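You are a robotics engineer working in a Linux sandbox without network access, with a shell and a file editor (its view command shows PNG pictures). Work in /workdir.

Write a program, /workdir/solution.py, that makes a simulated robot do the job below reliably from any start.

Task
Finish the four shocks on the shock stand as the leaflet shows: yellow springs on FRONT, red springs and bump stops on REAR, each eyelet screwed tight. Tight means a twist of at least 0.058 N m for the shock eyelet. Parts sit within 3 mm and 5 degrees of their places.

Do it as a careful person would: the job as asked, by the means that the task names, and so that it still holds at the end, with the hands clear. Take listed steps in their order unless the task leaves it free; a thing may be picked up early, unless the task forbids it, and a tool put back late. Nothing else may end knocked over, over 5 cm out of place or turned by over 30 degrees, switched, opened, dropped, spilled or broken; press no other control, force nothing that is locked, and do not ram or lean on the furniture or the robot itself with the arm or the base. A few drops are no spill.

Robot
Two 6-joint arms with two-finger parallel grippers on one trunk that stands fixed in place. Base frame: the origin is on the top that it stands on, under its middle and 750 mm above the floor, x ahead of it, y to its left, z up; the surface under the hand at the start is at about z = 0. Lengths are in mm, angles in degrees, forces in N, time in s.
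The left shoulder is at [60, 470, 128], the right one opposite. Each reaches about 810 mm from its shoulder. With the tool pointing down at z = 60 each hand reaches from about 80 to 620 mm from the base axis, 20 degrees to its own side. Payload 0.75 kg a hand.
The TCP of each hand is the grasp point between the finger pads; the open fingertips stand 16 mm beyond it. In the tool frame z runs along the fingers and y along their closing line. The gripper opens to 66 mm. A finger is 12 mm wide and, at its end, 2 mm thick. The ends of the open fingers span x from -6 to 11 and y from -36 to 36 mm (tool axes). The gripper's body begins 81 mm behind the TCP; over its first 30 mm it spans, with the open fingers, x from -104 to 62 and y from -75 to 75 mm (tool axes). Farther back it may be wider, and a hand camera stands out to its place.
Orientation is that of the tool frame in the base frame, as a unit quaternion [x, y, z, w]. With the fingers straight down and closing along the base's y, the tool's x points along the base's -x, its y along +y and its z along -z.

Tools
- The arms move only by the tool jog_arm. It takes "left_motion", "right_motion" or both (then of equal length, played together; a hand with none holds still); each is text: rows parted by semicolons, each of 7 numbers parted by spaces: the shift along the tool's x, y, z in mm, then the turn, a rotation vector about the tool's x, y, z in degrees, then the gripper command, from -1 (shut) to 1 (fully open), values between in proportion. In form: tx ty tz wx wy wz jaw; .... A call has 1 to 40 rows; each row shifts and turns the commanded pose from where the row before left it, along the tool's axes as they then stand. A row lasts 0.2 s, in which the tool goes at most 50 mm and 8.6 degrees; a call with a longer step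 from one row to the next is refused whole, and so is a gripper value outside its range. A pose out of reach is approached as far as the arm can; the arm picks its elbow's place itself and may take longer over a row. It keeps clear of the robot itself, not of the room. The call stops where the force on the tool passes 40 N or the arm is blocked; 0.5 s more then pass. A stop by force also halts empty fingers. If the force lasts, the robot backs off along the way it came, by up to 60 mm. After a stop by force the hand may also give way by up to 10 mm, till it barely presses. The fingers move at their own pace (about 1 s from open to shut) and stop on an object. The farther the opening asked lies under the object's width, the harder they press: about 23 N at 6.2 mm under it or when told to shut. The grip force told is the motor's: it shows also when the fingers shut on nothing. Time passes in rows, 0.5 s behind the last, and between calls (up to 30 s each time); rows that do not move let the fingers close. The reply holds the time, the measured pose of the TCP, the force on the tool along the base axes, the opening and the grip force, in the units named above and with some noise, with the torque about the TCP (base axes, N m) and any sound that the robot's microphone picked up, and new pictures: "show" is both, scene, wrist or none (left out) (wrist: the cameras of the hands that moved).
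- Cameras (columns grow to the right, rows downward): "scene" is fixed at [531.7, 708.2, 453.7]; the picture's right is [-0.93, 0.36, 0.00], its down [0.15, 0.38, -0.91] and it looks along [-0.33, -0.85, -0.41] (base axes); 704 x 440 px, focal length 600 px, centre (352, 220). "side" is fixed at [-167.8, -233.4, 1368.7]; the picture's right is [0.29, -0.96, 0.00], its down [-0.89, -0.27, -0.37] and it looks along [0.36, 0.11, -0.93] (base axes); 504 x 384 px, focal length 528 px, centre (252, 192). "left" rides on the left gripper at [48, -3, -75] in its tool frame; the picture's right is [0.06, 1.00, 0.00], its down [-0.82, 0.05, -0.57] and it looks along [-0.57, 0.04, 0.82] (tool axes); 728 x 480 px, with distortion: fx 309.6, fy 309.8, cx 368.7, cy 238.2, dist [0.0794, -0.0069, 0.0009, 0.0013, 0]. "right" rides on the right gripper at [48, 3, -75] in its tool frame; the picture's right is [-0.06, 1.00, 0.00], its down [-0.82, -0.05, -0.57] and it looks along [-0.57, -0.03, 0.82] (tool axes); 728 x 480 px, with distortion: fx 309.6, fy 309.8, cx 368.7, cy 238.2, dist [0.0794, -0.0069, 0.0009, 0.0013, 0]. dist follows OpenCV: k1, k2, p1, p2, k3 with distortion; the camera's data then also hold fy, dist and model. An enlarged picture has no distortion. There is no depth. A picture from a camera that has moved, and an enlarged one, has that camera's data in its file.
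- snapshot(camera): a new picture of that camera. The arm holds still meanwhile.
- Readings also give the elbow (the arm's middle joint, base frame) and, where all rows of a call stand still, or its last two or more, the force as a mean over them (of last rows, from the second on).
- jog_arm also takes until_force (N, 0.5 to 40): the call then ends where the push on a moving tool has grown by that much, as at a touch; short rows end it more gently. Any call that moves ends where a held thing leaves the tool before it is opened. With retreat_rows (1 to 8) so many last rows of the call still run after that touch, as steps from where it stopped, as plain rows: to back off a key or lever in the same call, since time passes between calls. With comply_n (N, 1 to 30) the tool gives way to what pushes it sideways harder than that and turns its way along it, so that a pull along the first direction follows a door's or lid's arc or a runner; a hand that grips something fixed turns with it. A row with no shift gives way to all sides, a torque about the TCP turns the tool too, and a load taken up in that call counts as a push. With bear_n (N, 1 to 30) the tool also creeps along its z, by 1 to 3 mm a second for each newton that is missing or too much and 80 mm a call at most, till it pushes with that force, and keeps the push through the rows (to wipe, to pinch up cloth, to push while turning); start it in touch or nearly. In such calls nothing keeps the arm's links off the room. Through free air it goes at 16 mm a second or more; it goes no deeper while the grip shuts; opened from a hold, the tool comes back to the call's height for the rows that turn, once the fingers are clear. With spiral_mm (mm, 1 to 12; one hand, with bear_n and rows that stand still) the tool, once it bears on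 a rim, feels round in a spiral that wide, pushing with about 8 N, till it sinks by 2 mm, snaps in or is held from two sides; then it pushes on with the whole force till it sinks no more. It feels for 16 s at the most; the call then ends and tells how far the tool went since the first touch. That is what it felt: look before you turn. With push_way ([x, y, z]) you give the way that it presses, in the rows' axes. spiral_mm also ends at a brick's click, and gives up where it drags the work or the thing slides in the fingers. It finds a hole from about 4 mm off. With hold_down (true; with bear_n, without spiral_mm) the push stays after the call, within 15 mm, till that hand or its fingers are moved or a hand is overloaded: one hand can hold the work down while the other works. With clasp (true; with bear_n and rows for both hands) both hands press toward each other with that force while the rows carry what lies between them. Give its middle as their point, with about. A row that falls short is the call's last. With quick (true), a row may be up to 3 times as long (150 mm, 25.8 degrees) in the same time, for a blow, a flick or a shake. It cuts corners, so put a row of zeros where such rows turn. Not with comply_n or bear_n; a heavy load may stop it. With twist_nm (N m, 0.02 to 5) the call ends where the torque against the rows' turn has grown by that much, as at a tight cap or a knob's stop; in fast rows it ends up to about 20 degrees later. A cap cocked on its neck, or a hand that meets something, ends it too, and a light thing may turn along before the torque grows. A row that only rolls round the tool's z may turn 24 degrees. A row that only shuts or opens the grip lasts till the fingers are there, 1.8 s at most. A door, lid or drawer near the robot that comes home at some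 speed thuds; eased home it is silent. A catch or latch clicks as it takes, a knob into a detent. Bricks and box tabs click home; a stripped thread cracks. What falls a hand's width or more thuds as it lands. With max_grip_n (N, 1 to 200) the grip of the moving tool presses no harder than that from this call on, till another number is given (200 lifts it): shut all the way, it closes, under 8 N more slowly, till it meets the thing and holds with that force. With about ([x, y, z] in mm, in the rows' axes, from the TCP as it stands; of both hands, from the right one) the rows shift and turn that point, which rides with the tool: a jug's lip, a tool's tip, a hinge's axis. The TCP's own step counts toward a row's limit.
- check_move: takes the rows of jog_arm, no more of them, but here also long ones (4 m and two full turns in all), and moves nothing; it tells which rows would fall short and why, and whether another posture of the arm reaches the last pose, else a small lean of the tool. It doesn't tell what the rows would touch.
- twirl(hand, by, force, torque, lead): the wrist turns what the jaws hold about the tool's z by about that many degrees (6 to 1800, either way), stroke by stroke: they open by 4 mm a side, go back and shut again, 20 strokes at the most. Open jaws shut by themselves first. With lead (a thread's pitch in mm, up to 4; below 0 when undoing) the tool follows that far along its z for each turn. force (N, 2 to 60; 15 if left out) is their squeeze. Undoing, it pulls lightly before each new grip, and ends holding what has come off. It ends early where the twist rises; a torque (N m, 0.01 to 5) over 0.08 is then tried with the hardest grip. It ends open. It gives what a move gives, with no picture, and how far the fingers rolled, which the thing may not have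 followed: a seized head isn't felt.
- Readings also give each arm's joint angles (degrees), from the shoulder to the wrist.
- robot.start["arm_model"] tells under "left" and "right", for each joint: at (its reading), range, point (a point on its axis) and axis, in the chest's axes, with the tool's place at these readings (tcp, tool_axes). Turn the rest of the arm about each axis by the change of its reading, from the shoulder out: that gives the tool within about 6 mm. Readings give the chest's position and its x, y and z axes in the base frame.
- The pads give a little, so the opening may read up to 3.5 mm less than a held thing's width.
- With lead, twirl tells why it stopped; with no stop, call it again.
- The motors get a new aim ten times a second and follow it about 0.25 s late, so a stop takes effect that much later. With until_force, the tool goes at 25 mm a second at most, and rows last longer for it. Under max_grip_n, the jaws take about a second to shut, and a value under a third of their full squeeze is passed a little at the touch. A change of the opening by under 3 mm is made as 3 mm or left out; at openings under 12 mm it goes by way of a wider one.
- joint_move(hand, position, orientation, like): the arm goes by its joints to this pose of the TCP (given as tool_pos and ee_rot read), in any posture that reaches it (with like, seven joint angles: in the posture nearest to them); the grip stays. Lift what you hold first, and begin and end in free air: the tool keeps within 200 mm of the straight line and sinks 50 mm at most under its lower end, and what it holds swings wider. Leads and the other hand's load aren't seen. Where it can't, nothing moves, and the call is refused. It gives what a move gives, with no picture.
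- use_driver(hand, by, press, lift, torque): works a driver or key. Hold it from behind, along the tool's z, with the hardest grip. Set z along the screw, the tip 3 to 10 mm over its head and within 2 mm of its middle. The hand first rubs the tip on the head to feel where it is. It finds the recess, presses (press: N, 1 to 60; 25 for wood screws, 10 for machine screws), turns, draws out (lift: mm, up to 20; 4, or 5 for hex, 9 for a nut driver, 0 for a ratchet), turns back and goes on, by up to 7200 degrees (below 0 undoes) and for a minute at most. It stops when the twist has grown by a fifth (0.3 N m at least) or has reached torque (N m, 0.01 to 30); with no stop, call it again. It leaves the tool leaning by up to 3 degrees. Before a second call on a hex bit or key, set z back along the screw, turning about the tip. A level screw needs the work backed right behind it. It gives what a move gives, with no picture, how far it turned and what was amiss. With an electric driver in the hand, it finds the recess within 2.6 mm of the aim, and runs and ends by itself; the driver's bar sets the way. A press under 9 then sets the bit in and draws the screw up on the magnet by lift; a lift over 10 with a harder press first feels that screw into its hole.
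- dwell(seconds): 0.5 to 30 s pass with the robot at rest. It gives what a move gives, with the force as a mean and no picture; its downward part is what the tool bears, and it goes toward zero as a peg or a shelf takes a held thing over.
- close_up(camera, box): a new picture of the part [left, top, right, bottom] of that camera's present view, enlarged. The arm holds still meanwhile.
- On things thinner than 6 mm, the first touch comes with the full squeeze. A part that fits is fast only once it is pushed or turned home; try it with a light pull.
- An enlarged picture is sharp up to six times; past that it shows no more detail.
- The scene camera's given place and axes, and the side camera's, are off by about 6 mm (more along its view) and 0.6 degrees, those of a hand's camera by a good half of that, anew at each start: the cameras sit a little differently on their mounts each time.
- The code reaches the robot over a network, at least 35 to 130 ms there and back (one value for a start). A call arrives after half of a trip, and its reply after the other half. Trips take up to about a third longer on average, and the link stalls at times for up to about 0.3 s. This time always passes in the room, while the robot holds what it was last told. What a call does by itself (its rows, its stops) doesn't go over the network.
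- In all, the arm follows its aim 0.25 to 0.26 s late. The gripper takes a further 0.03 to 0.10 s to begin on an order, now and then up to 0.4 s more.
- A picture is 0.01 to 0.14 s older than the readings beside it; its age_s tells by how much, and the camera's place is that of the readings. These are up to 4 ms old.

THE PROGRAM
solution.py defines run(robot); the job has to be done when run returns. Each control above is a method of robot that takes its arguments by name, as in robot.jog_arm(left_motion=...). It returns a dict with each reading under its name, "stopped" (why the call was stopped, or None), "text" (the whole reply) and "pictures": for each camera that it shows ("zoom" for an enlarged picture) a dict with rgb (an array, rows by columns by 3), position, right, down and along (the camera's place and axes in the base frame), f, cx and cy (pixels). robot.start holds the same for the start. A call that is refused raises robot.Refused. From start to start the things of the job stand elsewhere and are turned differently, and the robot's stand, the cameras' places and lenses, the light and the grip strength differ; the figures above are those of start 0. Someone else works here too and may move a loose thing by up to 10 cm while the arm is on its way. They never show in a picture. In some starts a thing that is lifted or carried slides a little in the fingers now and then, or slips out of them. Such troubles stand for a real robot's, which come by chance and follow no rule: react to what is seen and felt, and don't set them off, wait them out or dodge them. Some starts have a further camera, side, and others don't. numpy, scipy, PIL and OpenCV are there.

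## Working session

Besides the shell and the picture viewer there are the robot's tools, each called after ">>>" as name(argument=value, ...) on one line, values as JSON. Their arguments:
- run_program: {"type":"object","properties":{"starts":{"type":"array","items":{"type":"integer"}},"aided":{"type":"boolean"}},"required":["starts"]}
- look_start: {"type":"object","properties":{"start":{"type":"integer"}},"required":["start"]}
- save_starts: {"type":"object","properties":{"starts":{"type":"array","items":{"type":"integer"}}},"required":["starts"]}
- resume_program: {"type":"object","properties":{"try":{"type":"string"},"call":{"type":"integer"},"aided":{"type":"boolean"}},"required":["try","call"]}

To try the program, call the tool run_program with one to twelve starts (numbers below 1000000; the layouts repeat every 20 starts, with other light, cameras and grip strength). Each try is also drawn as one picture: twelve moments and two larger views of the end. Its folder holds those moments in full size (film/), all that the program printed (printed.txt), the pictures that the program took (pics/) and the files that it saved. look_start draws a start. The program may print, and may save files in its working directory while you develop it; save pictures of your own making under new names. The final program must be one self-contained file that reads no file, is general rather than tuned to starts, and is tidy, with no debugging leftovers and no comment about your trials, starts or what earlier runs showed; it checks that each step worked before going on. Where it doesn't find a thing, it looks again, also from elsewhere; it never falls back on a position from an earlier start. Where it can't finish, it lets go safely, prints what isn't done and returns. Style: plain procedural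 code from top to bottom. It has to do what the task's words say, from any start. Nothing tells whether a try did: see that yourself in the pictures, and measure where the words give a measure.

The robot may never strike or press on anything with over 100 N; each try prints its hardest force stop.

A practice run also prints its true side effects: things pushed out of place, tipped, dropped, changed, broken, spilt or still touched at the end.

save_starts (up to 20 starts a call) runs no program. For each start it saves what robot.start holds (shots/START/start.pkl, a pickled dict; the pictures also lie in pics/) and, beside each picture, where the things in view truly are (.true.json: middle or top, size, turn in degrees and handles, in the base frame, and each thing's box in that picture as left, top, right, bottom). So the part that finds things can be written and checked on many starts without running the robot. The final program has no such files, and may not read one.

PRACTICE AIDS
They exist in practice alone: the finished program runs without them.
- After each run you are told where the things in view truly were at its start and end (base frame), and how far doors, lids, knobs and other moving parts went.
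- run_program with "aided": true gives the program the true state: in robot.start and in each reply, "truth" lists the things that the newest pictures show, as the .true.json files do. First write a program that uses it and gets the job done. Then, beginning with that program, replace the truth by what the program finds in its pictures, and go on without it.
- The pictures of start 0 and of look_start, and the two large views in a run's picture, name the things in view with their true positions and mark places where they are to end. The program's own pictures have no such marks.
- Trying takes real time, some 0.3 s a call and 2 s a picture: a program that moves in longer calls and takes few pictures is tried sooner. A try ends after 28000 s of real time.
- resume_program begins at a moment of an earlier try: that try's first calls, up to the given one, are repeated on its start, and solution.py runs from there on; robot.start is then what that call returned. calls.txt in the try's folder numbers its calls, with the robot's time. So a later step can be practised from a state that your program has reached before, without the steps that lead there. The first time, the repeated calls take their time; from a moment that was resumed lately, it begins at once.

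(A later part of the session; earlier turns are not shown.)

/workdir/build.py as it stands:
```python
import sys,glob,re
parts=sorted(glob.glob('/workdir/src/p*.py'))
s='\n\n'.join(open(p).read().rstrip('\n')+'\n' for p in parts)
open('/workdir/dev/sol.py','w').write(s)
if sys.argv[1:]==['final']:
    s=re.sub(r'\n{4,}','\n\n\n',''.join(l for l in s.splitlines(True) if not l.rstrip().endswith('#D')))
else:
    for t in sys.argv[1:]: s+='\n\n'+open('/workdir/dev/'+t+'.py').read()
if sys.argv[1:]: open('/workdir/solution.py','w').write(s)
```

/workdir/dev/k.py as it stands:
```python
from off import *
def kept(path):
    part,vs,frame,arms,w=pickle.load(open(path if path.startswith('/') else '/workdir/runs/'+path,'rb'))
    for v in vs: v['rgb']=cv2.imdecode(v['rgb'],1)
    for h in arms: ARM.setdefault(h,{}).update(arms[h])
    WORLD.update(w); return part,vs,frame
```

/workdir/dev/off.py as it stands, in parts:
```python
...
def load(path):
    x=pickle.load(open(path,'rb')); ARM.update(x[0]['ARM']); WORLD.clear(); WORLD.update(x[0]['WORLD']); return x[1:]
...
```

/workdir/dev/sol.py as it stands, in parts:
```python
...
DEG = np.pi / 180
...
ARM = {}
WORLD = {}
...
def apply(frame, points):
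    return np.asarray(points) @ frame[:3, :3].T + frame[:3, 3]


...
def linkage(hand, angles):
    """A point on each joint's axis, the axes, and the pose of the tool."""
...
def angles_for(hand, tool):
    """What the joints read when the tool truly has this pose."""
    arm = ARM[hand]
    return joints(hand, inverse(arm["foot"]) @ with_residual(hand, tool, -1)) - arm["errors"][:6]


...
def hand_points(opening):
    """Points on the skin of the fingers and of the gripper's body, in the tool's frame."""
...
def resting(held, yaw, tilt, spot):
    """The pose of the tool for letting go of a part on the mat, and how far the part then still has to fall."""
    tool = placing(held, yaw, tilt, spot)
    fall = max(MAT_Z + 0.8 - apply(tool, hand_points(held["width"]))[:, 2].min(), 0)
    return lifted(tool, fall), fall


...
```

View /workdir/v/a.png

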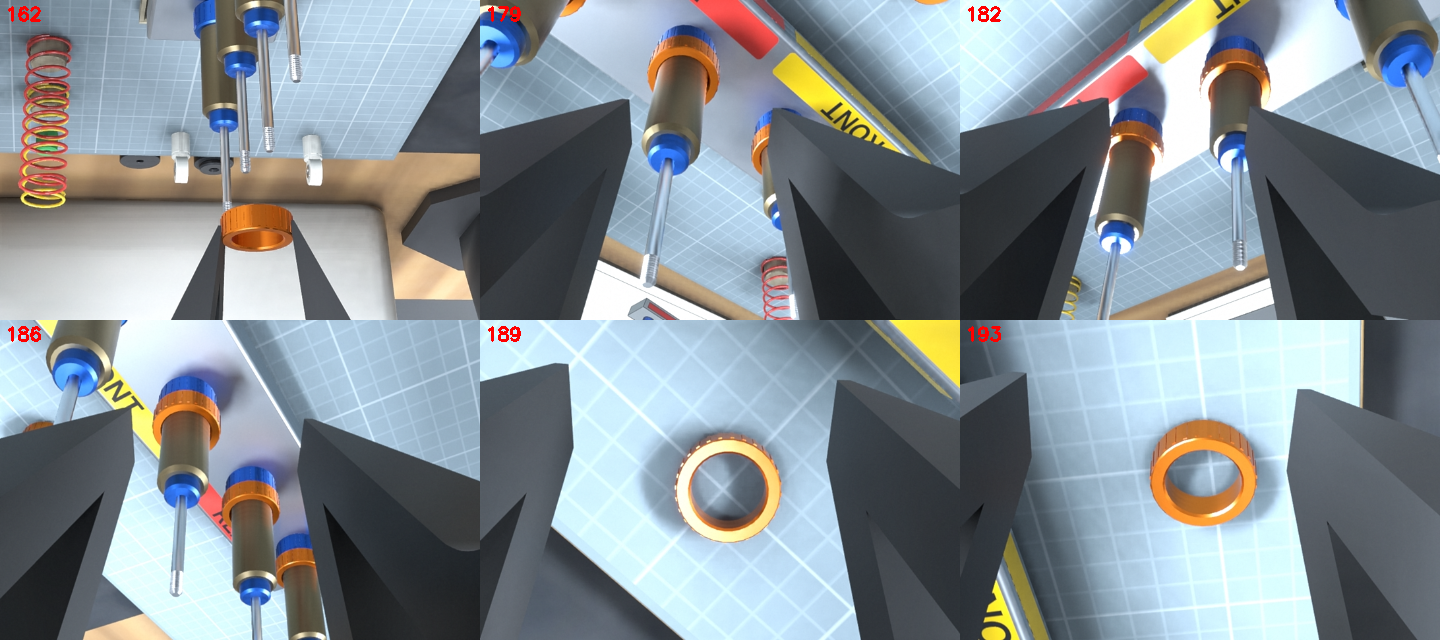

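```bash
cd /workdir && python3 build.py && ls runs/042_start421/kept | tail -22 | tr '\n' ' '; cat > dev/t62.py <<'E'
from k import *
st,n=pickle.load(open('/workdir/runs/042_start421/eyelet28.pkl','rb')); ARM.update(st['ARM']); WORLD.update(st['WORLD'])
print(np.array(WORLD['lumps'])); print([(p['kind'],p['pose'][:3,3]) for p in WORLD['parts']]); print(WORLD['pegs'])
held,vs,frame=kept('042_start421/kept/0890_held.pkl')
tool=resting(held,240*DEG,4*DEG,np.array([240,135,16.]))[0]
a=angles_for('left',tool); print(a/DEG, tool[:3,3]); print(linkage('left',a)[0])
P=hand_points(11); C=apply(tool,P); i=np.argsort(C[:,2]+100*(P[:,2]>-60))[:5]; print(P[i],C[i])
ims=[cv2.resize(v['rgb'],(540,360)) for v in vs]
import glob
fs=sorted(glob.glob('/workdir/runs/042_start421/film/*.png')); print(fs)
cv2.imwrite('/workdir/v/a.png',np.hstack(ims)[...,::-1])
E
python3 dev/t62.py; ls runs/042_start421/pics | tail -150 | grep png | tr '\n' ' '
```

```text
0858_held.pkl 0863_held.pkl 0876_examine.pkl 0880_last.pkl 0890_held.pkl 0900_held.pkl 0910_held.pkl 0914_held.pkl 0925_examine.pkl 0928_last.pkl 0937_held.pkl 0945_held.pkl 0950_seat.pkl 0954_seat.pkl 1007_seat.pkl 1053_examine.pkl 1056_last.pkl 1065_held.pkl 1070_held.pkl 1075_seat.pkl 1079_seat.pkl 1125_seat.pkl [[ 430.02 -246.09    5.52   25.60]
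 [ 430.00  305.98    5.52   25.60]
 [ 430.09 -130.06   10.20   44.00]
 [ 429.84  247.95   10.20   44.00]
 [ 414.84 -171.30   10.20   44.00]
 [ 407.57  194.80   10.20   44.00]
 [ 270.08 -245.95    6.38   38.72]
 [ 349.97  305.99    6.38   38.72]]
[('eyelet', array([ 291.61,  311.36,   30.20]))]
[array([ 430.38,  306.29]), array([ 430.94, -246.30]), array([ 409.78,  194.27]), array([ 414.47, -172.23]), array([ 432.19,  247.45]), array([ 433.17, -129.77]), array([ 291.30,  311.34]), array([ 351.86, -227.68]), array([ 349.66,  305.62]), array([ 269.89, -246.44])]
[-34.69 -59.66 114.40 -74.04  59.96 137.90] [ 244.67  143.08   32.31]
[[  59.90  470.10  127.70]
 [  59.90  470.10  127.70]
 [ 186.95  382.15  391.68]
 [ 329.37  283.57  146.65]
 [ 329.37  283.57  146.65]
 [ 329.37  283.57  146.65]]
[[ 62.00  10.00 -75.00]
 [ 62.00   3.33 -75.00]
 [ 62.00  -3.33 -75.00]
 [ 62.00 -10.00 -75.00]
 [ 55.20 -10.00 -75.00]] [[ 301.80  222.04   23.93]
 [ 296.03  225.37   23.93]
 [ 290.25  228.71   23.93]
 [ 284.48  232.04   23.93]
 [ 282.55  228.69   29.53]]
['/workdir/runs/042_start421/film/00_0s.png', '/workdir/runs/042_start421/film/01_64s.png', '/workdir/runs/042_start421/film/02_118s.png', '/workdir/runs/042_start421/film/03_208s.png', '/workdir/runs/042_start421/film/04_345s.png', '/workdir/runs/042_start421/film/05_485s.png', '/workdir/runs/042_start421/film/06_748s.png', '/workdir/runs/042_start421/film/07_972s.png', '/workdir/runs/042_start421/film/08_1205s.png', '/workdir/runs/042_start421/film/09_1488s.png', '/workdir/runs/042_start421/film/10_1744s.png', '/workdir/runs/042_start421/film/11_2108s.png']
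748_zoom.png 755_left.png 756_zoom.png 757_right.png 758_zoom.png 767_left.png 768_zoom.png 769_zoom.png 771_left.png 772_zoom.png 773_zoom.png 777_left.png 778_zoom.png 780_left.png 781_zoom.png 783_left.png 784_zoom.png 797_left.png 798_zoom.png 800_left.png 801_zoom.png 804_left.png 805_zoom.png 812_left.png 813_zoom.png 814_zoom.png 818_left.png 819_zoom.png 820_zoom.png 824_left.png 825_zoom.png 827_left.png 828_zoom.png 829_zoom.png 894_left.png 895_zoom.png 897_left.png 898_zoom.png 901_left.png 902_zoom.png 904_left.png 905_zoom.png 914_left.png 915_zoom.png 916_zoom.png 919_left.png 920_zoom.png 921_zoom.png 930_left.png 931_zoom.png 933_left.png 934_zoom.png 938_left.png 939_zoom.png 947_left.png 948_zoom.png 949_zoom.png 957_left.png 958_zoom.png 959_zoom.png 967_left.png 968_zoom.png 969_zoom.png 971_left.png 972_zoom.png 973_zoom.png 980_left.png 981_zoom.png 983_left.png 984_zoom.png 986_left.png 987_zoom.png 995_left.png 996_zoom.png 997_zoom.png 
```

```bash
cd /workdir && wc -l src/*.py && cat src/p0_head.py src/p1_arm.py
```

```text
   110 src/p0_head.py
   304 src/p1_arm.py
   255 src/p2_grid.py
   177 src/p3_room.py
   263 src/p4_shapes.py
   320 src/p5_survey.py
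   255 src/p6_plans.py
   244 src/p7_work.py
   127 src/p8_screw.py
    76 src/p9_run.py
  2131 total
"""Finishes the four shocks on the shock stand.

Lengths are in mm, angles in radians unless a name says otherwise, and poses are 4 x 4 matrices.
The world frame is that of the grid on the cutting mat, which lies close to the base frame.
"""
from itertools import product

import cv2
import numpy as np
from scipy.ndimage import map_coordinates
from scipy.optimize import least_squares
from scipy.spatial.transform import Rotation

DEG = np.pi / 180
HANDS = ("left", "right")
SIDE = {"left": 1, "right": -1}
OTHER = {"left": "right", "right": "left"}
X, Y, Z = np.eye(3)
HALF_TURN = np.diag([1.0, -1.0, -1.0, 1.0])

STEPS = ("collar", "bump stop", "short spring", "long spring", "cup", "eyelet")
PARTS_OF = {"FRONT": ("collar", "short spring", "cup", "eyelet"),
            "REAR": ("collar", "bump stop", "long spring", "cup", "eyelet")}
MAT_Z = 16.0
STAND_Z = 34.0
ENGAGED = 3.0  # how far above its seat an eyelet sits before it is screwed down

ARM = {}
WORLD = {}


class Trouble(Exception):
    """A step cannot be carried out."""


def note(*a): pass  #D
def keep(*a): pass  #D
def dump(*a): pass  #D
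def state(*a): pass  #D
def checkpoint(*a): pass  #D


# ---------------------------------------------------------------- geometry

def first(items):
    return items[0]


def rot(vector):
    return cv2.Rodrigues(np.asarray(vector, float))[0]


def rotvec(matrix):
    return Rotation.from_matrix(matrix).as_rotvec()


def pose(rotation, position):
    result = np.eye(4)
    result[:3, :3], result[:3, 3] = rotation, position
    return result


def shift(vector):
    return pose(np.eye(3), vector)


def lifted(frame, height):
    return shift(Z * height) @ frame


def turn_about(point, vector):
    rotation = rot(vector)
    return pose(rotation, point - rotation @ point)


def inverse(frame):
    return pose(frame[:3, :3].T, -frame[:3, :3].T @ frame[:3, 3])


def apply(frame, points):
    return np.asarray(points) @ frame[:3, :3].T + frame[:3, 3]


def unit(vector):
    return vector / np.maximum(np.linalg.norm(vector, axis=-1, keepdims=True), 1e-9)


def wrap(angle, period=2 * np.pi):
    return (angle + period / 2) % period - period / 2


def align(start, end):
    """The shortest rotation that takes one direction to another."""
    axis = np.cross(start, end)
    if np.linalg.norm(axis) < 1e-9:
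        return np.eye(3) if start @ end > 0 else rot(unit(np.cross(start, [0.6, 0.8, 0.1])) * np.pi)
    return rot(unit(axis) * np.arctan2(np.linalg.norm(axis), start @ end))


def downward(yaw, pitch=0.0):
    """A tool orientation with a level closing line. A positive pitch lifts the camera's side."""
    return rot(Z * yaw) @ np.diag([-1.0, 1.0, -1.0]) @ rot(Y * pitch)


def heading(frame):
    return np.arctan2(-frame[0, 1], frame[1, 1])


def tilt_of(frame):
    return np.arccos(np.clip(frame[2, 2], -1, 1))
# ---------------------------------------------------------------- the arms

HAND_TO_TOOL = np.array([[0.0, 0, 1], [0, 1, 0], [-1, 0, 0]])
FRICTION = np.array([0.3, 0.5, 0.4, 0.15, 0.1, 0.3]) * DEG
STICKING = np.array([0.35, 0.3, 0.2, -1, -1, 0.4]) * DEG
SAG = np.array([0.0, 0.9, 0.55, 0.0, 0.15, 0.1]) * DEG
LOWEST_ANGLES = np.array([-74, -112, 13, -150, 15, -157]) * DEG
HIGHEST_ANGLES = np.array([74, 40, 132, 150, 122, 157]) * DEG
CALIBRATION_SPREAD = np.r_[[2.5 * DEG] * 6, [4.0] * 3, [0.4 * DEG] * 3, [6.0, 6.0, 3.0], [0.2 * DEG] * 3]
STEADY_BEND = 28 * DEG
LIFT, SPIN = np.eye(6)[[1, 5]]
FULL_GAP = 66.0


def set_up_arms(robot):
    start = robot.start
    for hand in HANDS:
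        model = start["arm_model"][hand]
        points = np.array([model["point"][1], model["point"][3], model["point"][5], model["tcp"]])
        ARM[hand] = {"shoulder": points[0] + start["chest position"],
                     "links": np.linalg.norm(np.diff(points, axis=0), axis=1),
                     "errors": np.zeros(18), "foot": np.eye(4), "sightings": [], "residual": None,
                     "sag": SAG.copy(), "bias": np.zeros(6), "passes": 0, "in step": False,
                     "opening": FULL_GAP, "held": None, "outlook": None}
    take_readings(start)
    for hand in HANDS:
        ARM[hand]["aim"] = ARM[hand]["read"]
        ARM[hand]["mount"] = inverse(ARM[hand]["read"]) @ camera_as_read(start["pictures"][hand])


def take_readings(reply):
    for hand in HANDS:
        if hand + "_tool_pos" in reply:
            rotation = Rotation.from_quat(reply[hand + "_ee_rot"]).as_matrix()
            ARM[hand].update(read=pose(rotation, reply[hand + "_tool_pos"]), gap=reply[hand + "_finger_gap"],
                             force=np.array(reply[hand + "_ft_force"]), twist=-rotation[:, 2] @ reply[hand + "_torque"])
    return reply


def camera_as_read(picture):
    axes = np.array([picture["right"], picture["down"], picture["along"]]).T
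    return pose(Rotation.from_matrix(axes).as_matrix(), picture["position"])


def joints(hand, tool):
    """Pan, lift, elbow bend, forearm roll, wrist pitch and spin for a pose of the tool."""
    upper, fore, palm = ARM[hand]["links"]
    wrist = tool[:3, 3] - palm * tool[:3, 2] - ARM[hand]["shoulder"]
    pan = np.arctan2(wrist[1], wrist[0])
    bend = np.arccos(min((wrist @ wrist - upper ** 2 - fore ** 2) / (2 * upper * fore), 1.0))
    lift = -np.arctan2(wrist[2], np.hypot(*wrist[:2])) - np.arctan2(fore * np.sin(bend), upper + fore * np.cos(bend))
    rest = (rot(Z * pan) @ rot(Y * (lift + bend))).T @ tool[:3, :3] @ HAND_TO_TOOL.T
    return np.array([pan, lift, bend, np.arctan2(rest[1, 0], -rest[2, 0]),
                     np.arctan2(np.hypot(*rest[0, 1:]), rest[0, 0]), np.arctan2(rest[0, 1], rest[0, 2])])


def linkage(hand, angles):
    """A point on each joint's axis, the axes, and the pose of the tool."""
    upper, fore, palm = ARM[hand]["links"]
    point, rotation, points, axes = ARM[hand]["shoulder"], np.eye(3), [], []
    for axis, angle, length in zip((Z, Y, Y, X, Y, X), angles, (0, upper, fore, 0, 0, palm)):
        points.append(point)
        axes.append(rotation @ axis)
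        rotation = rotation @ rot(axis * angle)
        point = point + length * rotation[:, 0]
    return np.array(points), np.array(axes), pose(rotation @ HAND_TO_TOOL, point)


def arm_foot(hand, errors):
    return shift(errors[12:15]) @ turn_about(ARM[hand]["shoulder"], errors[15:18])


def camera_mount(hand, errors=None):
    errors = ARM[hand]["errors"] if errors is None else errors
    return ARM[hand]["mount"] @ pose(rot(errors[9:12]), errors[6:9])


def with_residual(hand, tool, sign):
    """Near the last picture, adds or takes off what the arm's model could not explain in that picture."""
    if ARM[hand]["residual"] is None:
        return tool
    seen_at, move, turn = ARM[hand]["residual"]
    distance = np.linalg.norm(tool[:3, 3] - seen_at[:3, 3]) + 150 * np.linalg.norm(tool[:3, :3] - seen_at[:3, :3])
    weight = sign * np.exp(-(distance / 120) ** 2)
    return pose(rot(turn * weight) @ tool[:3, :3], tool[:3, 3] + move * weight)


def tool_at(hand, angles):
    """The true pose of the tool when the joints read these angles."""
    arm = ARM[hand]
    return with_residual(hand, arm["foot"] @ linkage(hand, angles + arm["errors"][:6])[2], 1)


def true_tool(hand):
    return tool_at(hand, joints(hand, ARM[hand]["read"]))


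def angles_for(hand, tool):
    """What the joints read when the tool truly has this pose."""
    arm = ARM[hand]
    return joints(hand, inverse(arm["foot"]) @ with_residual(hand, tool, -1)) - arm["errors"][:6]


def reach_margin(hand, tool):
    """The angle that the joint nearest to its limit has left."""
    angles = angles_for(hand, tool)
    return min(np.min(angles - LOWEST_ANGLES), np.min(HIGHEST_ANGLES - angles))


def leaned(hand, tool, pivot=None, bend=0.0, give=0.0):
    """The pose, leaned toward the shoulder about a point as far as reaching it requires.

    A nearly straight elbow is unsteady, so a bend may be asked for, less give times the lean that it costs.
    """
    pivot = tool[:3, 3] if pivot is None else pivot
    axis = unit(np.cross(pivot - ARM[hand]["shoulder"], Z))
    for lean in np.r_[np.arange(0, 6, 0.25), np.arange(6, 45)] * DEG:
        result = turn_about(pivot, axis * lean) @ tool
        angles = angles_for(hand, result)
        if angles[2] > max(LOWEST_ANGLES[2], bend - give * lean) and angles[4] < HIGHEST_ANGLES[4]:
            return result
    return tool


def raised(hand, goal, tip, rise):
    """The pose with the tip straight above its place in a goal, for which the elbow need not get much straighter."""
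    above = lifted(goal, rise)
    return leaned(hand, above, apply(above, tip), min(angles_for(hand, goal)[2], STEADY_BEND) - 3 * DEG)


def calibrate(hand, read, camera, covariance):
    """Fits the offsets of joints, camera and foot to all places at which the camera has seen itself."""
    arm = ARM[hand]
    certainty = np.linalg.inv(2 * covariance + np.diag(np.r_[[0.2] * 3, [0.04 * DEG] * 3] ** 2))
    arm["sightings"] = arm["sightings"][:9] + arm["sightings"][9:][-24:] + [(joints(hand, read), camera, certainty)]
    errors = arm["errors"]
    for _ in range(3 if len(arm["sightings"]) < 6 else 1):
        normal, pull = np.diag(CALIBRATION_SPREAD ** -2), -errors * CALIBRATION_SPREAD ** -2
        foot, bracket = arm_foot(hand, errors), camera_mount(hand, errors)
        for angles, seen, weight in arm["sightings"]:
            points, axes, tool = linkage(hand, angles + errors[:6])
            points, expected = apply(foot, points), foot @ tool @ bracket
            place, rotation, zero = expected[:3, 3], expected[:3, :3], np.zeros((3, 3))
            slope = np.block([[np.cross(axes, place - points).T, rotation, zero, np.eye(3),
                               np.cross(np.eye(3), place - points[0]).T],
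                              [axes.T, zero, rotation, zero, np.eye(3)]])
            miss = np.r_[seen[:3, 3] - place, rotvec(seen[:3, :3] @ rotation.T)]
            if len(arm["sightings"]) > 6:
                weight = weight / np.sqrt(1 + miss @ weight @ miss / 12)
            normal += slope.T @ weight @ slope
            pull += slope.T @ weight @ miss
        errors = errors + np.linalg.solve(normal, pull)
    arm.update(errors=errors, foot=arm_foot(hand, errors), residual=None)
    seen, expected = camera @ inverse(camera_mount(hand)), tool_at(hand, joints(hand, read))
    arm["residual"] = (seen, seen[:3, 3] - expected[:3, 3], rotvec(seen[:3, :3] @ expected[:3, :3].T))


def jog(hand, rows, rest=1, **options):
    """Plays rows of shifts and turns (in degrees) with the present opening, and then rows of rest."""
    arm = ARM[hand]
    jaw = 2 * arm["opening"] / FULL_GAP - 1
    rows = [[*row, jaw] for row in list(rows) + [np.zeros(6)] * rest]
    for done in range(0, len(rows), 40):
        text = ";".join(" ".join("%.4f" % value for value in row) for row in rows[done:done + 40])
        try:
            reply = take_readings(WORLD["robot"].jog_arm(**{hand + "_motion": text}, **options))
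            stop = reply["stopped"] or "out of reach" in reply["text"] and "the pose is out of reach"
        except WORLD["robot"].Refused as refusal:
            stop = str(refusal)
        if stop:
            arm.update({"aim": arm["read"], "in step": False})
            raise Trouble("the %s arm was stopped: %s" % (hand, stop))


def play(hand, path, rest=1, **options):
    """Sends the motors' aim through the given joint angles, one row each."""
    rows = []
    for angles in path:
        aim = linkage(hand, np.r_[angles[:2], max(angles[2], 4 * DEG), angles[3:]])[2]
        step = inverse(ARM[hand]["aim"]) @ aim
        turn = rotvec(step[:3, :3])
        count = int(max(np.linalg.norm(step[:3, 3]) / 48, np.linalg.norm(turn) / (8.4 * DEG))) + 1
        rows += [np.r_[rot(turn * i / count).T @ step[:3, 3], turn / DEG] / count for i in range(count)]
        ARM[hand]["aim"] = aim
    jog(hand, rows, rest, **options)


def set_opening(hand, opening, **options):
    ARM[hand]["opening"] = opening
    play(hand, [], **options)


def get_in_step(hand):
    """Gives the arm an aim that is exactly known. The hand has to be in free air."""
    aim = linkage(hand, joints(hand, ARM[hand]["read"]) - ARM[hand]["sag"])[2]
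    try:
        take_readings(WORLD["robot"].joint_move(hand=hand, position=aim[:3, 3].tolist(),
                                                orientation=Rotation.from_matrix(aim[:3, :3]).as_quat().tolist()))
        ARM[hand].update({"aim": aim, "in step": True})
    except WORLD["robot"].Refused as refusal:
        print("The %s arm goes on from its readings: %s" % (hand, refusal))


def follow(hand, legs, pace=36.0, rest=1):
    """Moves along legs, each a list of joint angles, at up to pace mm a row and easing at their ends."""
    arm = ARM[hand]
    last, path = joints(hand, arm["aim"]), []
    for leg in legs:
        corners = np.array([last] + [angles - arm["sag"] for angles in leg])
        tools = np.array([linkage(hand, angles)[2] for angles in corners])
        lengths = np.maximum(np.linalg.norm(np.diff(tools[:, :3, 3], axis=0), axis=1) / pace,
                             np.linalg.norm(np.diff(tools[:, :3, :3], axis=0), axis=(1, 2)) / (11 * DEG))
        way = np.r_[0, np.cumsum(lengths + 1e-6)]
        count = int(1.4 * way[-1]) + 1
        shares = np.arange(1, count + 1) / count
        eased = (shares - 0.4 * np.sin(2 * np.pi * shares) / (2 * np.pi)) * way[-1]
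        path += list(np.array([np.interp(eased, way, joint) for joint in corners.T]).T)
        last = corners[-1]
    play(hand, path, rest)
    arm.update(bias=np.zeros(6), passes=0)


def offset_from(hand, goal, tip):
    """How far a point that rides with the tool is from where a pose puts it."""
    return apply(true_tool(hand), tip) - apply(goal, tip)


def hover(hand, goal, tip, tolerance, passes=8):
    """Comes down on a pose in free air, with a run-up in every joint so that friction leaves the same lag each time.

    This is repeated until the tip is near enough, and teaches how the arm lags there. Returns whether it is.
    """
    arm = ARM[hand]
    angles = angles_for(hand, goal)
    way = angles - angles_for(hand, raised(hand, goal, tip, 10))
    way[1] = max(way[1], 0.5 * DEG)
    signs = np.where(np.abs(way) > 0.3 * DEG, np.sign(way), 1)
    extra = signs * np.maximum(1.3 * DEG - way * signs, 0)
    for count in range(passes):
        end = angles - arm["sag"] - arm["bias"] + FRICTION * signs
        play(hand, [end - way - extra * share for share in (1, 1, 0.6)]
             + [end - (way + 0.4 * extra) * share for share in (0.8, 0.55, 0.3, 0.1, 0)])
        arm["bias"] = arm["bias"] + (joints(hand, arm["read"]) - angles) / (arm["passes"] + 1.3)
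        arm["passes"] = min(arm["passes"] + 1, 2)
        offset = offset_from(hand, goal, tip)
        note("hover", offset)  #D
        if np.hypot(*offset[:2]) < tolerance * (1 + 0.12 * count) and -2.5 < offset[2] < 4:
            return True
    return False


def nudge(hand, goal, tip, free=True):
    """A short straight move. Joints that would hardly turn stay stuck, and the others make up for them."""
    arm = ARM[hand]
    now = joints(hand, arm["read"])
    points, axes, tool = linkage(hand, now)
    slope = np.r_[np.cross(axes, apply(tool, tip) - points).T, axes.T * 60] * np.c_[[1, 1, 0.6, 1, 1, 1]]
    wanted = angles_for(hand, goal) - now
    moving = np.abs(wanted) > STICKING
    change = np.zeros(6)
    change[moving] = np.linalg.lstsq(slope[:, moving], slope @ wanted, rcond=None)[0]
    start = now - arm["sag"] - arm["bias"] + FRICTION * np.clip(change / (0.1 * DEG), -1, 1)
    count = int(np.linalg.norm(offset_from(hand, goal, tip)) / 4) + 2
    play(hand, [start + change * (i + 1) / count for i in range(count)])
    if free:
        arm["bias"] = arm["bias"] + 0.3 * (np.abs(change) > 0.15 * DEG) * (joints(hand, arm["read"]) - now - change)
    note("nudge", offset_from(hand, goal, tip), change / DEG, (joints(hand, arm["read"]) - now - change) / DEG, arm["force"], arm["gap"])  #D
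    return offset_from(hand, goal, tip)


def slide(hand, goal, tip, free=True):
    """Goes straight up or down to a pose, unless it is held up. Returns how far from it the tip ends."""
    height = offset_from(hand, goal, tip)[2]
    for rise in np.linspace(height, 0, int(abs(height) / 16) + 2)[1:]:
        if nudge(hand, raised(hand, goal, tip, rise), tip, free)[2] * np.sign(height) > 6:
            break
    return offset_from(hand, goal, tip)


def shoulder_turn(hand, goal, tip):
    """The turn of the shoulder's lift alone that brings the tip to its height in a pose."""
    points, axes, tool = linkage(hand, joints(hand, ARM[hand]["read"]))
    return -offset_from(hand, goal, tip)[2] / np.cross(axes[1], apply(tool, tip) - points[1])[2]


def sink(hand, goal, tip, wiggles=np.zeros((5, 6))):
    """Lowers the tool to a pose's height by the shoulder alone, which keeps it from straying.

    The wiggles, one set of joint angles for each row, are laid over that move.
    """
    arm, turn = ARM[hand], shoulder_turn(hand, goal, tip)
    start = joints(hand, arm["read"]) - arm["sag"] - arm["bias"] + LIFT * FRICTION * np.sign(turn)
    play(hand, [start + LIFT * turn * (i + 1) / len(wiggles) + wiggle for i, wiggle in enumerate(wiggles)])
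    note("sink", offset_from(hand, goal, tip), len(wiggles), arm["force"], arm["gap"])  #D
    return offset_from(hand, goal, tip)


def stirring(hand, goal, tip):
    """Wiggles of the wrist that take the tip over its place in a pose and round it in small circles."""
    points, axes, tool = linkage(hand, joints(hand, ARM[hand]["read"]))
    slope = np.cross(axes, apply(tool, tip) - points)[3:5, :2]
    phases = np.linspace(0, 4 * np.pi, 17)[1:]
    circles = 2.5 * np.sqrt(np.abs(np.sin(phases / 4)))[:, None] * np.c_[np.cos(phases), np.sin(phases)]
    return (circles - offset_from(hand, goal, tip)[:2]) @ np.linalg.inv(slope) @ np.eye(6)[3:5]
```

```bash
cd /workdir && cat src/p7_work.py
```

```text
# ---------------------------------------------------------------- handling the parts

SWINGS = np.outer([8, 16, 8, 0, -8, -16, -8, 0], SPIN) * DEG
RUBBER_GRIP = 8


def holds_something(hand):
    return ARM[hand]["opening"] == 0 and ARM[hand]["gap"] > 2.5


def let_go(hand):
    """Opens the fingers a little and draws them straight up off the part."""
    held, ARM[hand]["held"] = ARM[hand]["held"], None
    set_opening(hand, min(held["width"] + PLAY, FULL_GAP))
    slide(hand, lifted(true_tool(hand), 15), PAD, False)


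def add_loose_part(kind, frame):
    WORLD["parts"].append({"kind": kind, "pose": frame, "strength": np.inf, "seen": True, "failed grips": []})
    return WORLD["parts"][-1]


def pick(hand, part, grip):
    """Takes a last look at a part, grips it, and lifts it off its peg or whatever it rests on."""
    arm, shape, centre = ARM[hand], SHAPES[part["kind"]], part["pose"][:3, 3]
    width = hold_on(part, grip)[0]
    rise = part_points(part)[:, 2].max() + 4 - apply(grip, hand_points(width))[:, 2].min()
    arm["opening"] = width + PLAY
    travel(hand, lifted(grip, rise + 12), rest=3)
    view = enlarge(look(hand), centre, 45 + 0.7 * shape["height"])
    frame, _, share = fit_shape(shape, part["pose"], [view], [0.7, 0.7, 0.3, 1, 1, 2], screens=stand_screen())
    note("last look", frame[:3, 3] - centre, _, share)  #D
    keep("last", dict(part), [view], frame)  #D
    part["failed grips"].append(grip)
    if share < 0.15:
        raise Trouble("the %s is no longer where it was" % part["kind"])
    grip = shift((frame[:3, 3] - centre) * [1, 1, 0]) @ grip
    part["pose"] = shift((frame[:3, 3] - centre) * [1, 1, 0]) @ part["pose"]
    hover(hand, lifted(grip, rise), PAD, 1.2, 3)
    free = arm["force"][2]
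    offset = slide(hand, grip, PAD, False)
    for _ in range(2):
        if abs(offset[2]) > 1.3 and arm["force"][2] < free + 10:
            offset = nudge(hand, grip, PAD, False)
    if offset[2] > (7 if "spring" in part["kind"] else 3):
        raise Trouble("the fingers did not get down round the %s" % part["kind"])
    set_opening(hand, 0.0, max_grip_n=RUBBER_GRIP if part["kind"] == "bump stop" else 200)
    note("shut", offset_from(hand, grip, PAD), arm["gap"])  #D
    if arm["gap"] < max(width - 6, 3):
        raise Trouble("the fingers closed without the %s" % part["kind"])
    arm["held"] = as_held(part, true_tool(hand))
    forget(part)
    if tilt_of(part["pose"]) < 45 * DEG and part["kind"] not in ("collar", "cup") and part["strength"] < np.inf:
        peg = [*underside(part)[:2], 0.85 * shape["radius"], min(PEG_TOP, MAT_Z + 0.8 * shape["height"])]
        WORLD["lumps"].append(peg)
    tops = [tip_level(shock) for shock in WORLD["shocks"] if np.linalg.norm(shock["foot"][:2] - centre[:2]) < 10]
    height = max([30 if "spring" in part["kind"] else 14] + [top + 8 + shape["height"] / 2 - centre[2] for top in tops])
    slide(hand, lifted(grip, height), PAD, False)


def check_held(hand, views):
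    """Measures how the part really sits between the fingers. Returns by how much it had turned, or None if unseen."""
    if not holds_something(hand):
        raise Trouble("the %s has slipped out of the fingers" % ARM[hand]["held"]["kind"])
    held, tool = ARM[hand]["held"], tool_in(views[0])
    shape, expected, axes = SHAPES[held["kind"]], tool @ held["pose"], tool[:3, :3]
    screens = stand_screen()
    near = fit_shape(shape, expected, views, [0.8, 0.8, 0.5, 1, 2.5, 3], axes, screens)
    frames = [tool @ turn_about(PAD - 5 * Z, Y * turn * DEG) @ held["pose"] for turn in range(-48, 49, 6)]
    far = search(shape, frames, views, [axes[:, 0] * 8, axes[:, 2] * 12], [3, 0.8, 3, 1.5, 10, 10], axes, screens)
    frame, _, share = far if far[1] > near[1] + 0.15 * abs(near[1]) + 3 else near
    note("held", (inverse(tool) @ frame)[:3, 3] - held["pose"][:3, 3], rotvec(axes.T @ frame[:3, :3] @ expected[:3, :3].T @ axes) / DEG, near[1:], far[1:])  #D
    keep("held", dict(held), views, frame)  #D
    if share < 0.13:
        return None
    held["pose"] = inverse(tool) @ frame
    return np.arccos(min(frame[:3, 2] @ expected[:3, 2], 1))


def set_down(hand, taker):
    """Puts the held part on the mat, to be taken anew by the same hand or another."""
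    held = ARM[hand]["held"]
    for _ in range(3):
        _, spot, yaw, tilt = plan_setting_down(hand, held, free_spots((hand, taker)))
        if spot is None:
            raise Trouble("there is no place to put the %s down" % held["kind"])
        note("set down", spot, yaw / DEG, tilt / DEG, pitch_of(placing(held, yaw, tilt, spot)) / DEG, _)  #D
        travel(hand, placing(held, yaw, tilt, spot + Z * 25), rest=3)
        views = look_twice(hand, apply(true_tool(hand), held["pose"][:3, 3]), 45 + SHAPES[held["kind"]]["height"])
        if (check_held(hand, views) or 0) < 3 * DEG:
            break
    goal, tip = resting(held, yaw, tilt, spot)[0], underside(held)
    hover(hand, lifted(goal, 9), tip, 3.0, 2)
    height = sink(hand, goal, tip)[2]
    for _ in range(3):
        if height > 0.7:
            height = sink(hand, lifted(goal, -1), tip)[2] - 1
    add_loose_part(held["kind"], true_tool(hand) @ held["pose"])
    let_go(hand)


def thread(hand, shock, yaw, release):
    """Takes the held part down a shock to a level. Returns False, with the part lifted off again, if it jams."""
    def at(level):
        return on_shock(hand, held, shock, yaw, level)

    held = ARM[hand]["held"]
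    kind, tip, entry, above = held["kind"], underside(held), entry_level(held["kind"], shock), tip_level(shock) + 4
    on_body = entry < tip_level(shock)
    if not hover(hand, at(above), tip, 1.5 if on_body else 0.8):
        return False
    for attempt in range(4 * on_body):
        if attempt:
            slide(hand, at(entry + 18), tip, False)
        if np.hypot(*slide(hand, at(entry + 4), tip)[:2]) < 1.2:
            break
    depth, wanted = 0.0, min(entry - release, 9)
    for attempt in range(5):
        aim = min(max(depth, 0) + 8, wanted + 4)
        if kind == "collar" or on_body and attempt > 1:
            offset = sink(hand, at(entry - aim), tip, SWINGS)
        elif attempt and not on_body:
            offset = sink(hand, at(entry - aim), tip, stirring(hand, at(entry), tip))
        else:
            offset = sink(hand, at(entry - aim), tip)
        depth = aim - offset[2]
        if depth < 1.5 and np.hypot(*offset[:2]) > 3:
            break
        if kind == "eyelet" and depth > 1.5:
            check_held(hand, look_twice(hand, np.r_[shock["foot"][:2], entry], 90))
            depth = entry - apply(true_tool(hand), underside(held))[2]
            note("depth", depth)  #D
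        if depth > wanted - 1.8:
            if release < entry - depth - 2:
                slide(hand, at(release), tip, False)
            return True
    note("blocked")  #D
    slide(hand, at(above + 6), tip, False)
    return False


def mount(hand, shock):
    """Puts the held part on a shock. Returns False, still holding it, if that cannot be done with this grip."""
    held = ARM[hand]["held"]
    kind, above = held["kind"], tip_level(shock) + 4
    for _ in range(5):
        _, yaw, release = plan_mounting(hand, held, shock)
        if yaw is None:
            return False
        note("mount", kind, shock["along"], yaw / DEG, release - seat_level(kind, shock), _, angles_for(hand, on_shock(hand, held, shock, yaw, above))[2] / DEG)  #D
        travel(hand, on_shock(hand, held, shock, yaw, above + 12), rest=3)
        views = look_twice(hand, np.r_[shock["foot"][:2], above + SHAPES[kind]["height"] / 2 - 12], 110)
        turned_by = check_held(hand, views)
        if turned_by is None:
            return False
        if not fit_stand(views, 5, [(SHAPES[kind], true_tool(hand) @ held["pose"])]):
            find_stand(take_overview())
        elif turned_by < 4 * DEG and thread(hand, shock, yaw, release):
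            shock["in doubt"] = True
            let_go(hand)
            return True
    return False


def pose_on_shock(kind, shock, views, levels, tilts):
    """The best fit of a part that is on a shock with its underside near one of some levels."""
    shape = SHAPES[kind]
    spins = range(0, 180, 15) if kind == "eyelet" else range(0, 360, 45) if "spring" in kind else [0]
    frames = [pose(rot(tilt) @ rot(Z * spin * DEG), [*shock["foot"][:2], level + shape["height"] / 2])
              for level in levels for tilt in tilts for spin in spins]
    spread = [0.4, 0.4, 3, 2, 2, 20] if len(tilts) == 1 else [1.5, 1.5, 3, 8, 8, 20]
    fit = search(shape, frames, views, [Z * 6], spread, screens=stand_screen())
    frame, score, share = fit  #D
    note("on shock", kind, frame[:3, 3] - [*shock["foot"][:2], seat_level(kind, shock) + shape["height"] / 2], rotvec(frame[:3, :3]) / DEG, score, share)  #D
    keep("seat", {"kind": kind}, views, frame)  #D
    return fit


def height_over_seat(kind, shock, frame):
    return frame[2, 3] - SHAPES[kind]["height"] / 2 - seat_level(kind, shock)


def is_seated(kind, shock, frame):
    slack = 5.5 if kind == "eyelet" or "spring" in kind else 1.8
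    return tilt_of(frame) < 6 * DEG and -slack - 1 < height_over_seat(kind, shock, frame) < slack


def inspect(kind, shock):
    """The pose of a part that should be on a shock, or None. Looks from more sides unless it is plainly in place."""
    views, seat, entry = [], seat_level(kind, shock), entry_level(kind, shock)
    middle = np.r_[shock["foot"][:2], (seat + entry + SHAPES[kind]["height"]) / 2]
    for _ in range(3):
        views.append(look_at(WORLD["working"] or hand_beside(shock), middle, 120, 42 * DEG, views, [shock]))
        frame, score, share = pose_on_shock(kind, shock, views, [seat + 2], [np.zeros(3)])
        if share > 0.9 * LEAST_SHARE[kind] and is_seated(kind, shock, frame):
            return frame
    tilts = [np.zeros(3)] + [rot(Z * turn * DEG)[0] * 13 * DEG for turn in range(0, 360, 60) if "spring" not in kind]
    cocked = pose_on_shock(kind, shock, views, np.arange(entry - 3, seat - 3, -11), tilts)
    fits = [fit for fit in ((frame, score, share), cocked)
            if fit[2] > 0.65 * LEAST_SHARE[kind] and height_over_seat(kind, shock, fit[0]) > -6
            and colour_share(kind, fit[0], views) > (0.4 if "spring" in kind else 0.7)]
    return max(fits, key=lambda fit: fit[1])[0] if fits else None


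def take_stock(kind, shock):
    """Books a part as being on a shock once it is seen in its place there. Returns its pose."""
    frame = inspect(kind, shock)
    shock["in doubt"] = False
    if frame is not None and is_seated(kind, shock, frame):
        shock["parts"][kind] = seat_level(kind, shock) + ENGAGED * (kind == "eyelet")
        shock["ring"] = heading(frame)
        return frame
    shock["parts"].pop(kind, None)
    shock["turned"] = 0.0
    if frame is None:
        WORLD["lost"].append((kind, shock["foot"]))
        raise Trouble("the %s is not on the shock" % kind)
    add_loose_part(kind, frame)["stuck on"] = shock
    raise Trouble("the %s has got stuck on its way down" % kind)


def bring_part(kind, shock):
    """Takes a part and brings it onto a shock, or onto the mat on its way there."""
    part = find_part(kind)
    hand, grip = choose_grip(part, shock)
    pick(hand, part, grip)
    if not mount(hand, shock):
        set_down(hand, hand_beside(shock))


def recover(hand):
    """After a mishap, puts down what a hand still holds, or opens fingers that have lost their part."""
    held = ARM[hand]["held"]
    if held is not None:
        play(hand, [], 4)
        if holds_something(hand):
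            set_down(hand, hand)
            return
        ARM[hand]["held"], place = None, apply(true_tool(hand), underside(held))
        WORLD["lost"].append((held["kind"], place))
        for shock in missing(held["kind"]):
            shock["in doubt"] |= np.linalg.norm(shock["foot"][:2] - place[:2]) < 25
    if ARM[hand]["opening"] == 0:
        set_opening(hand, 30.0)
```

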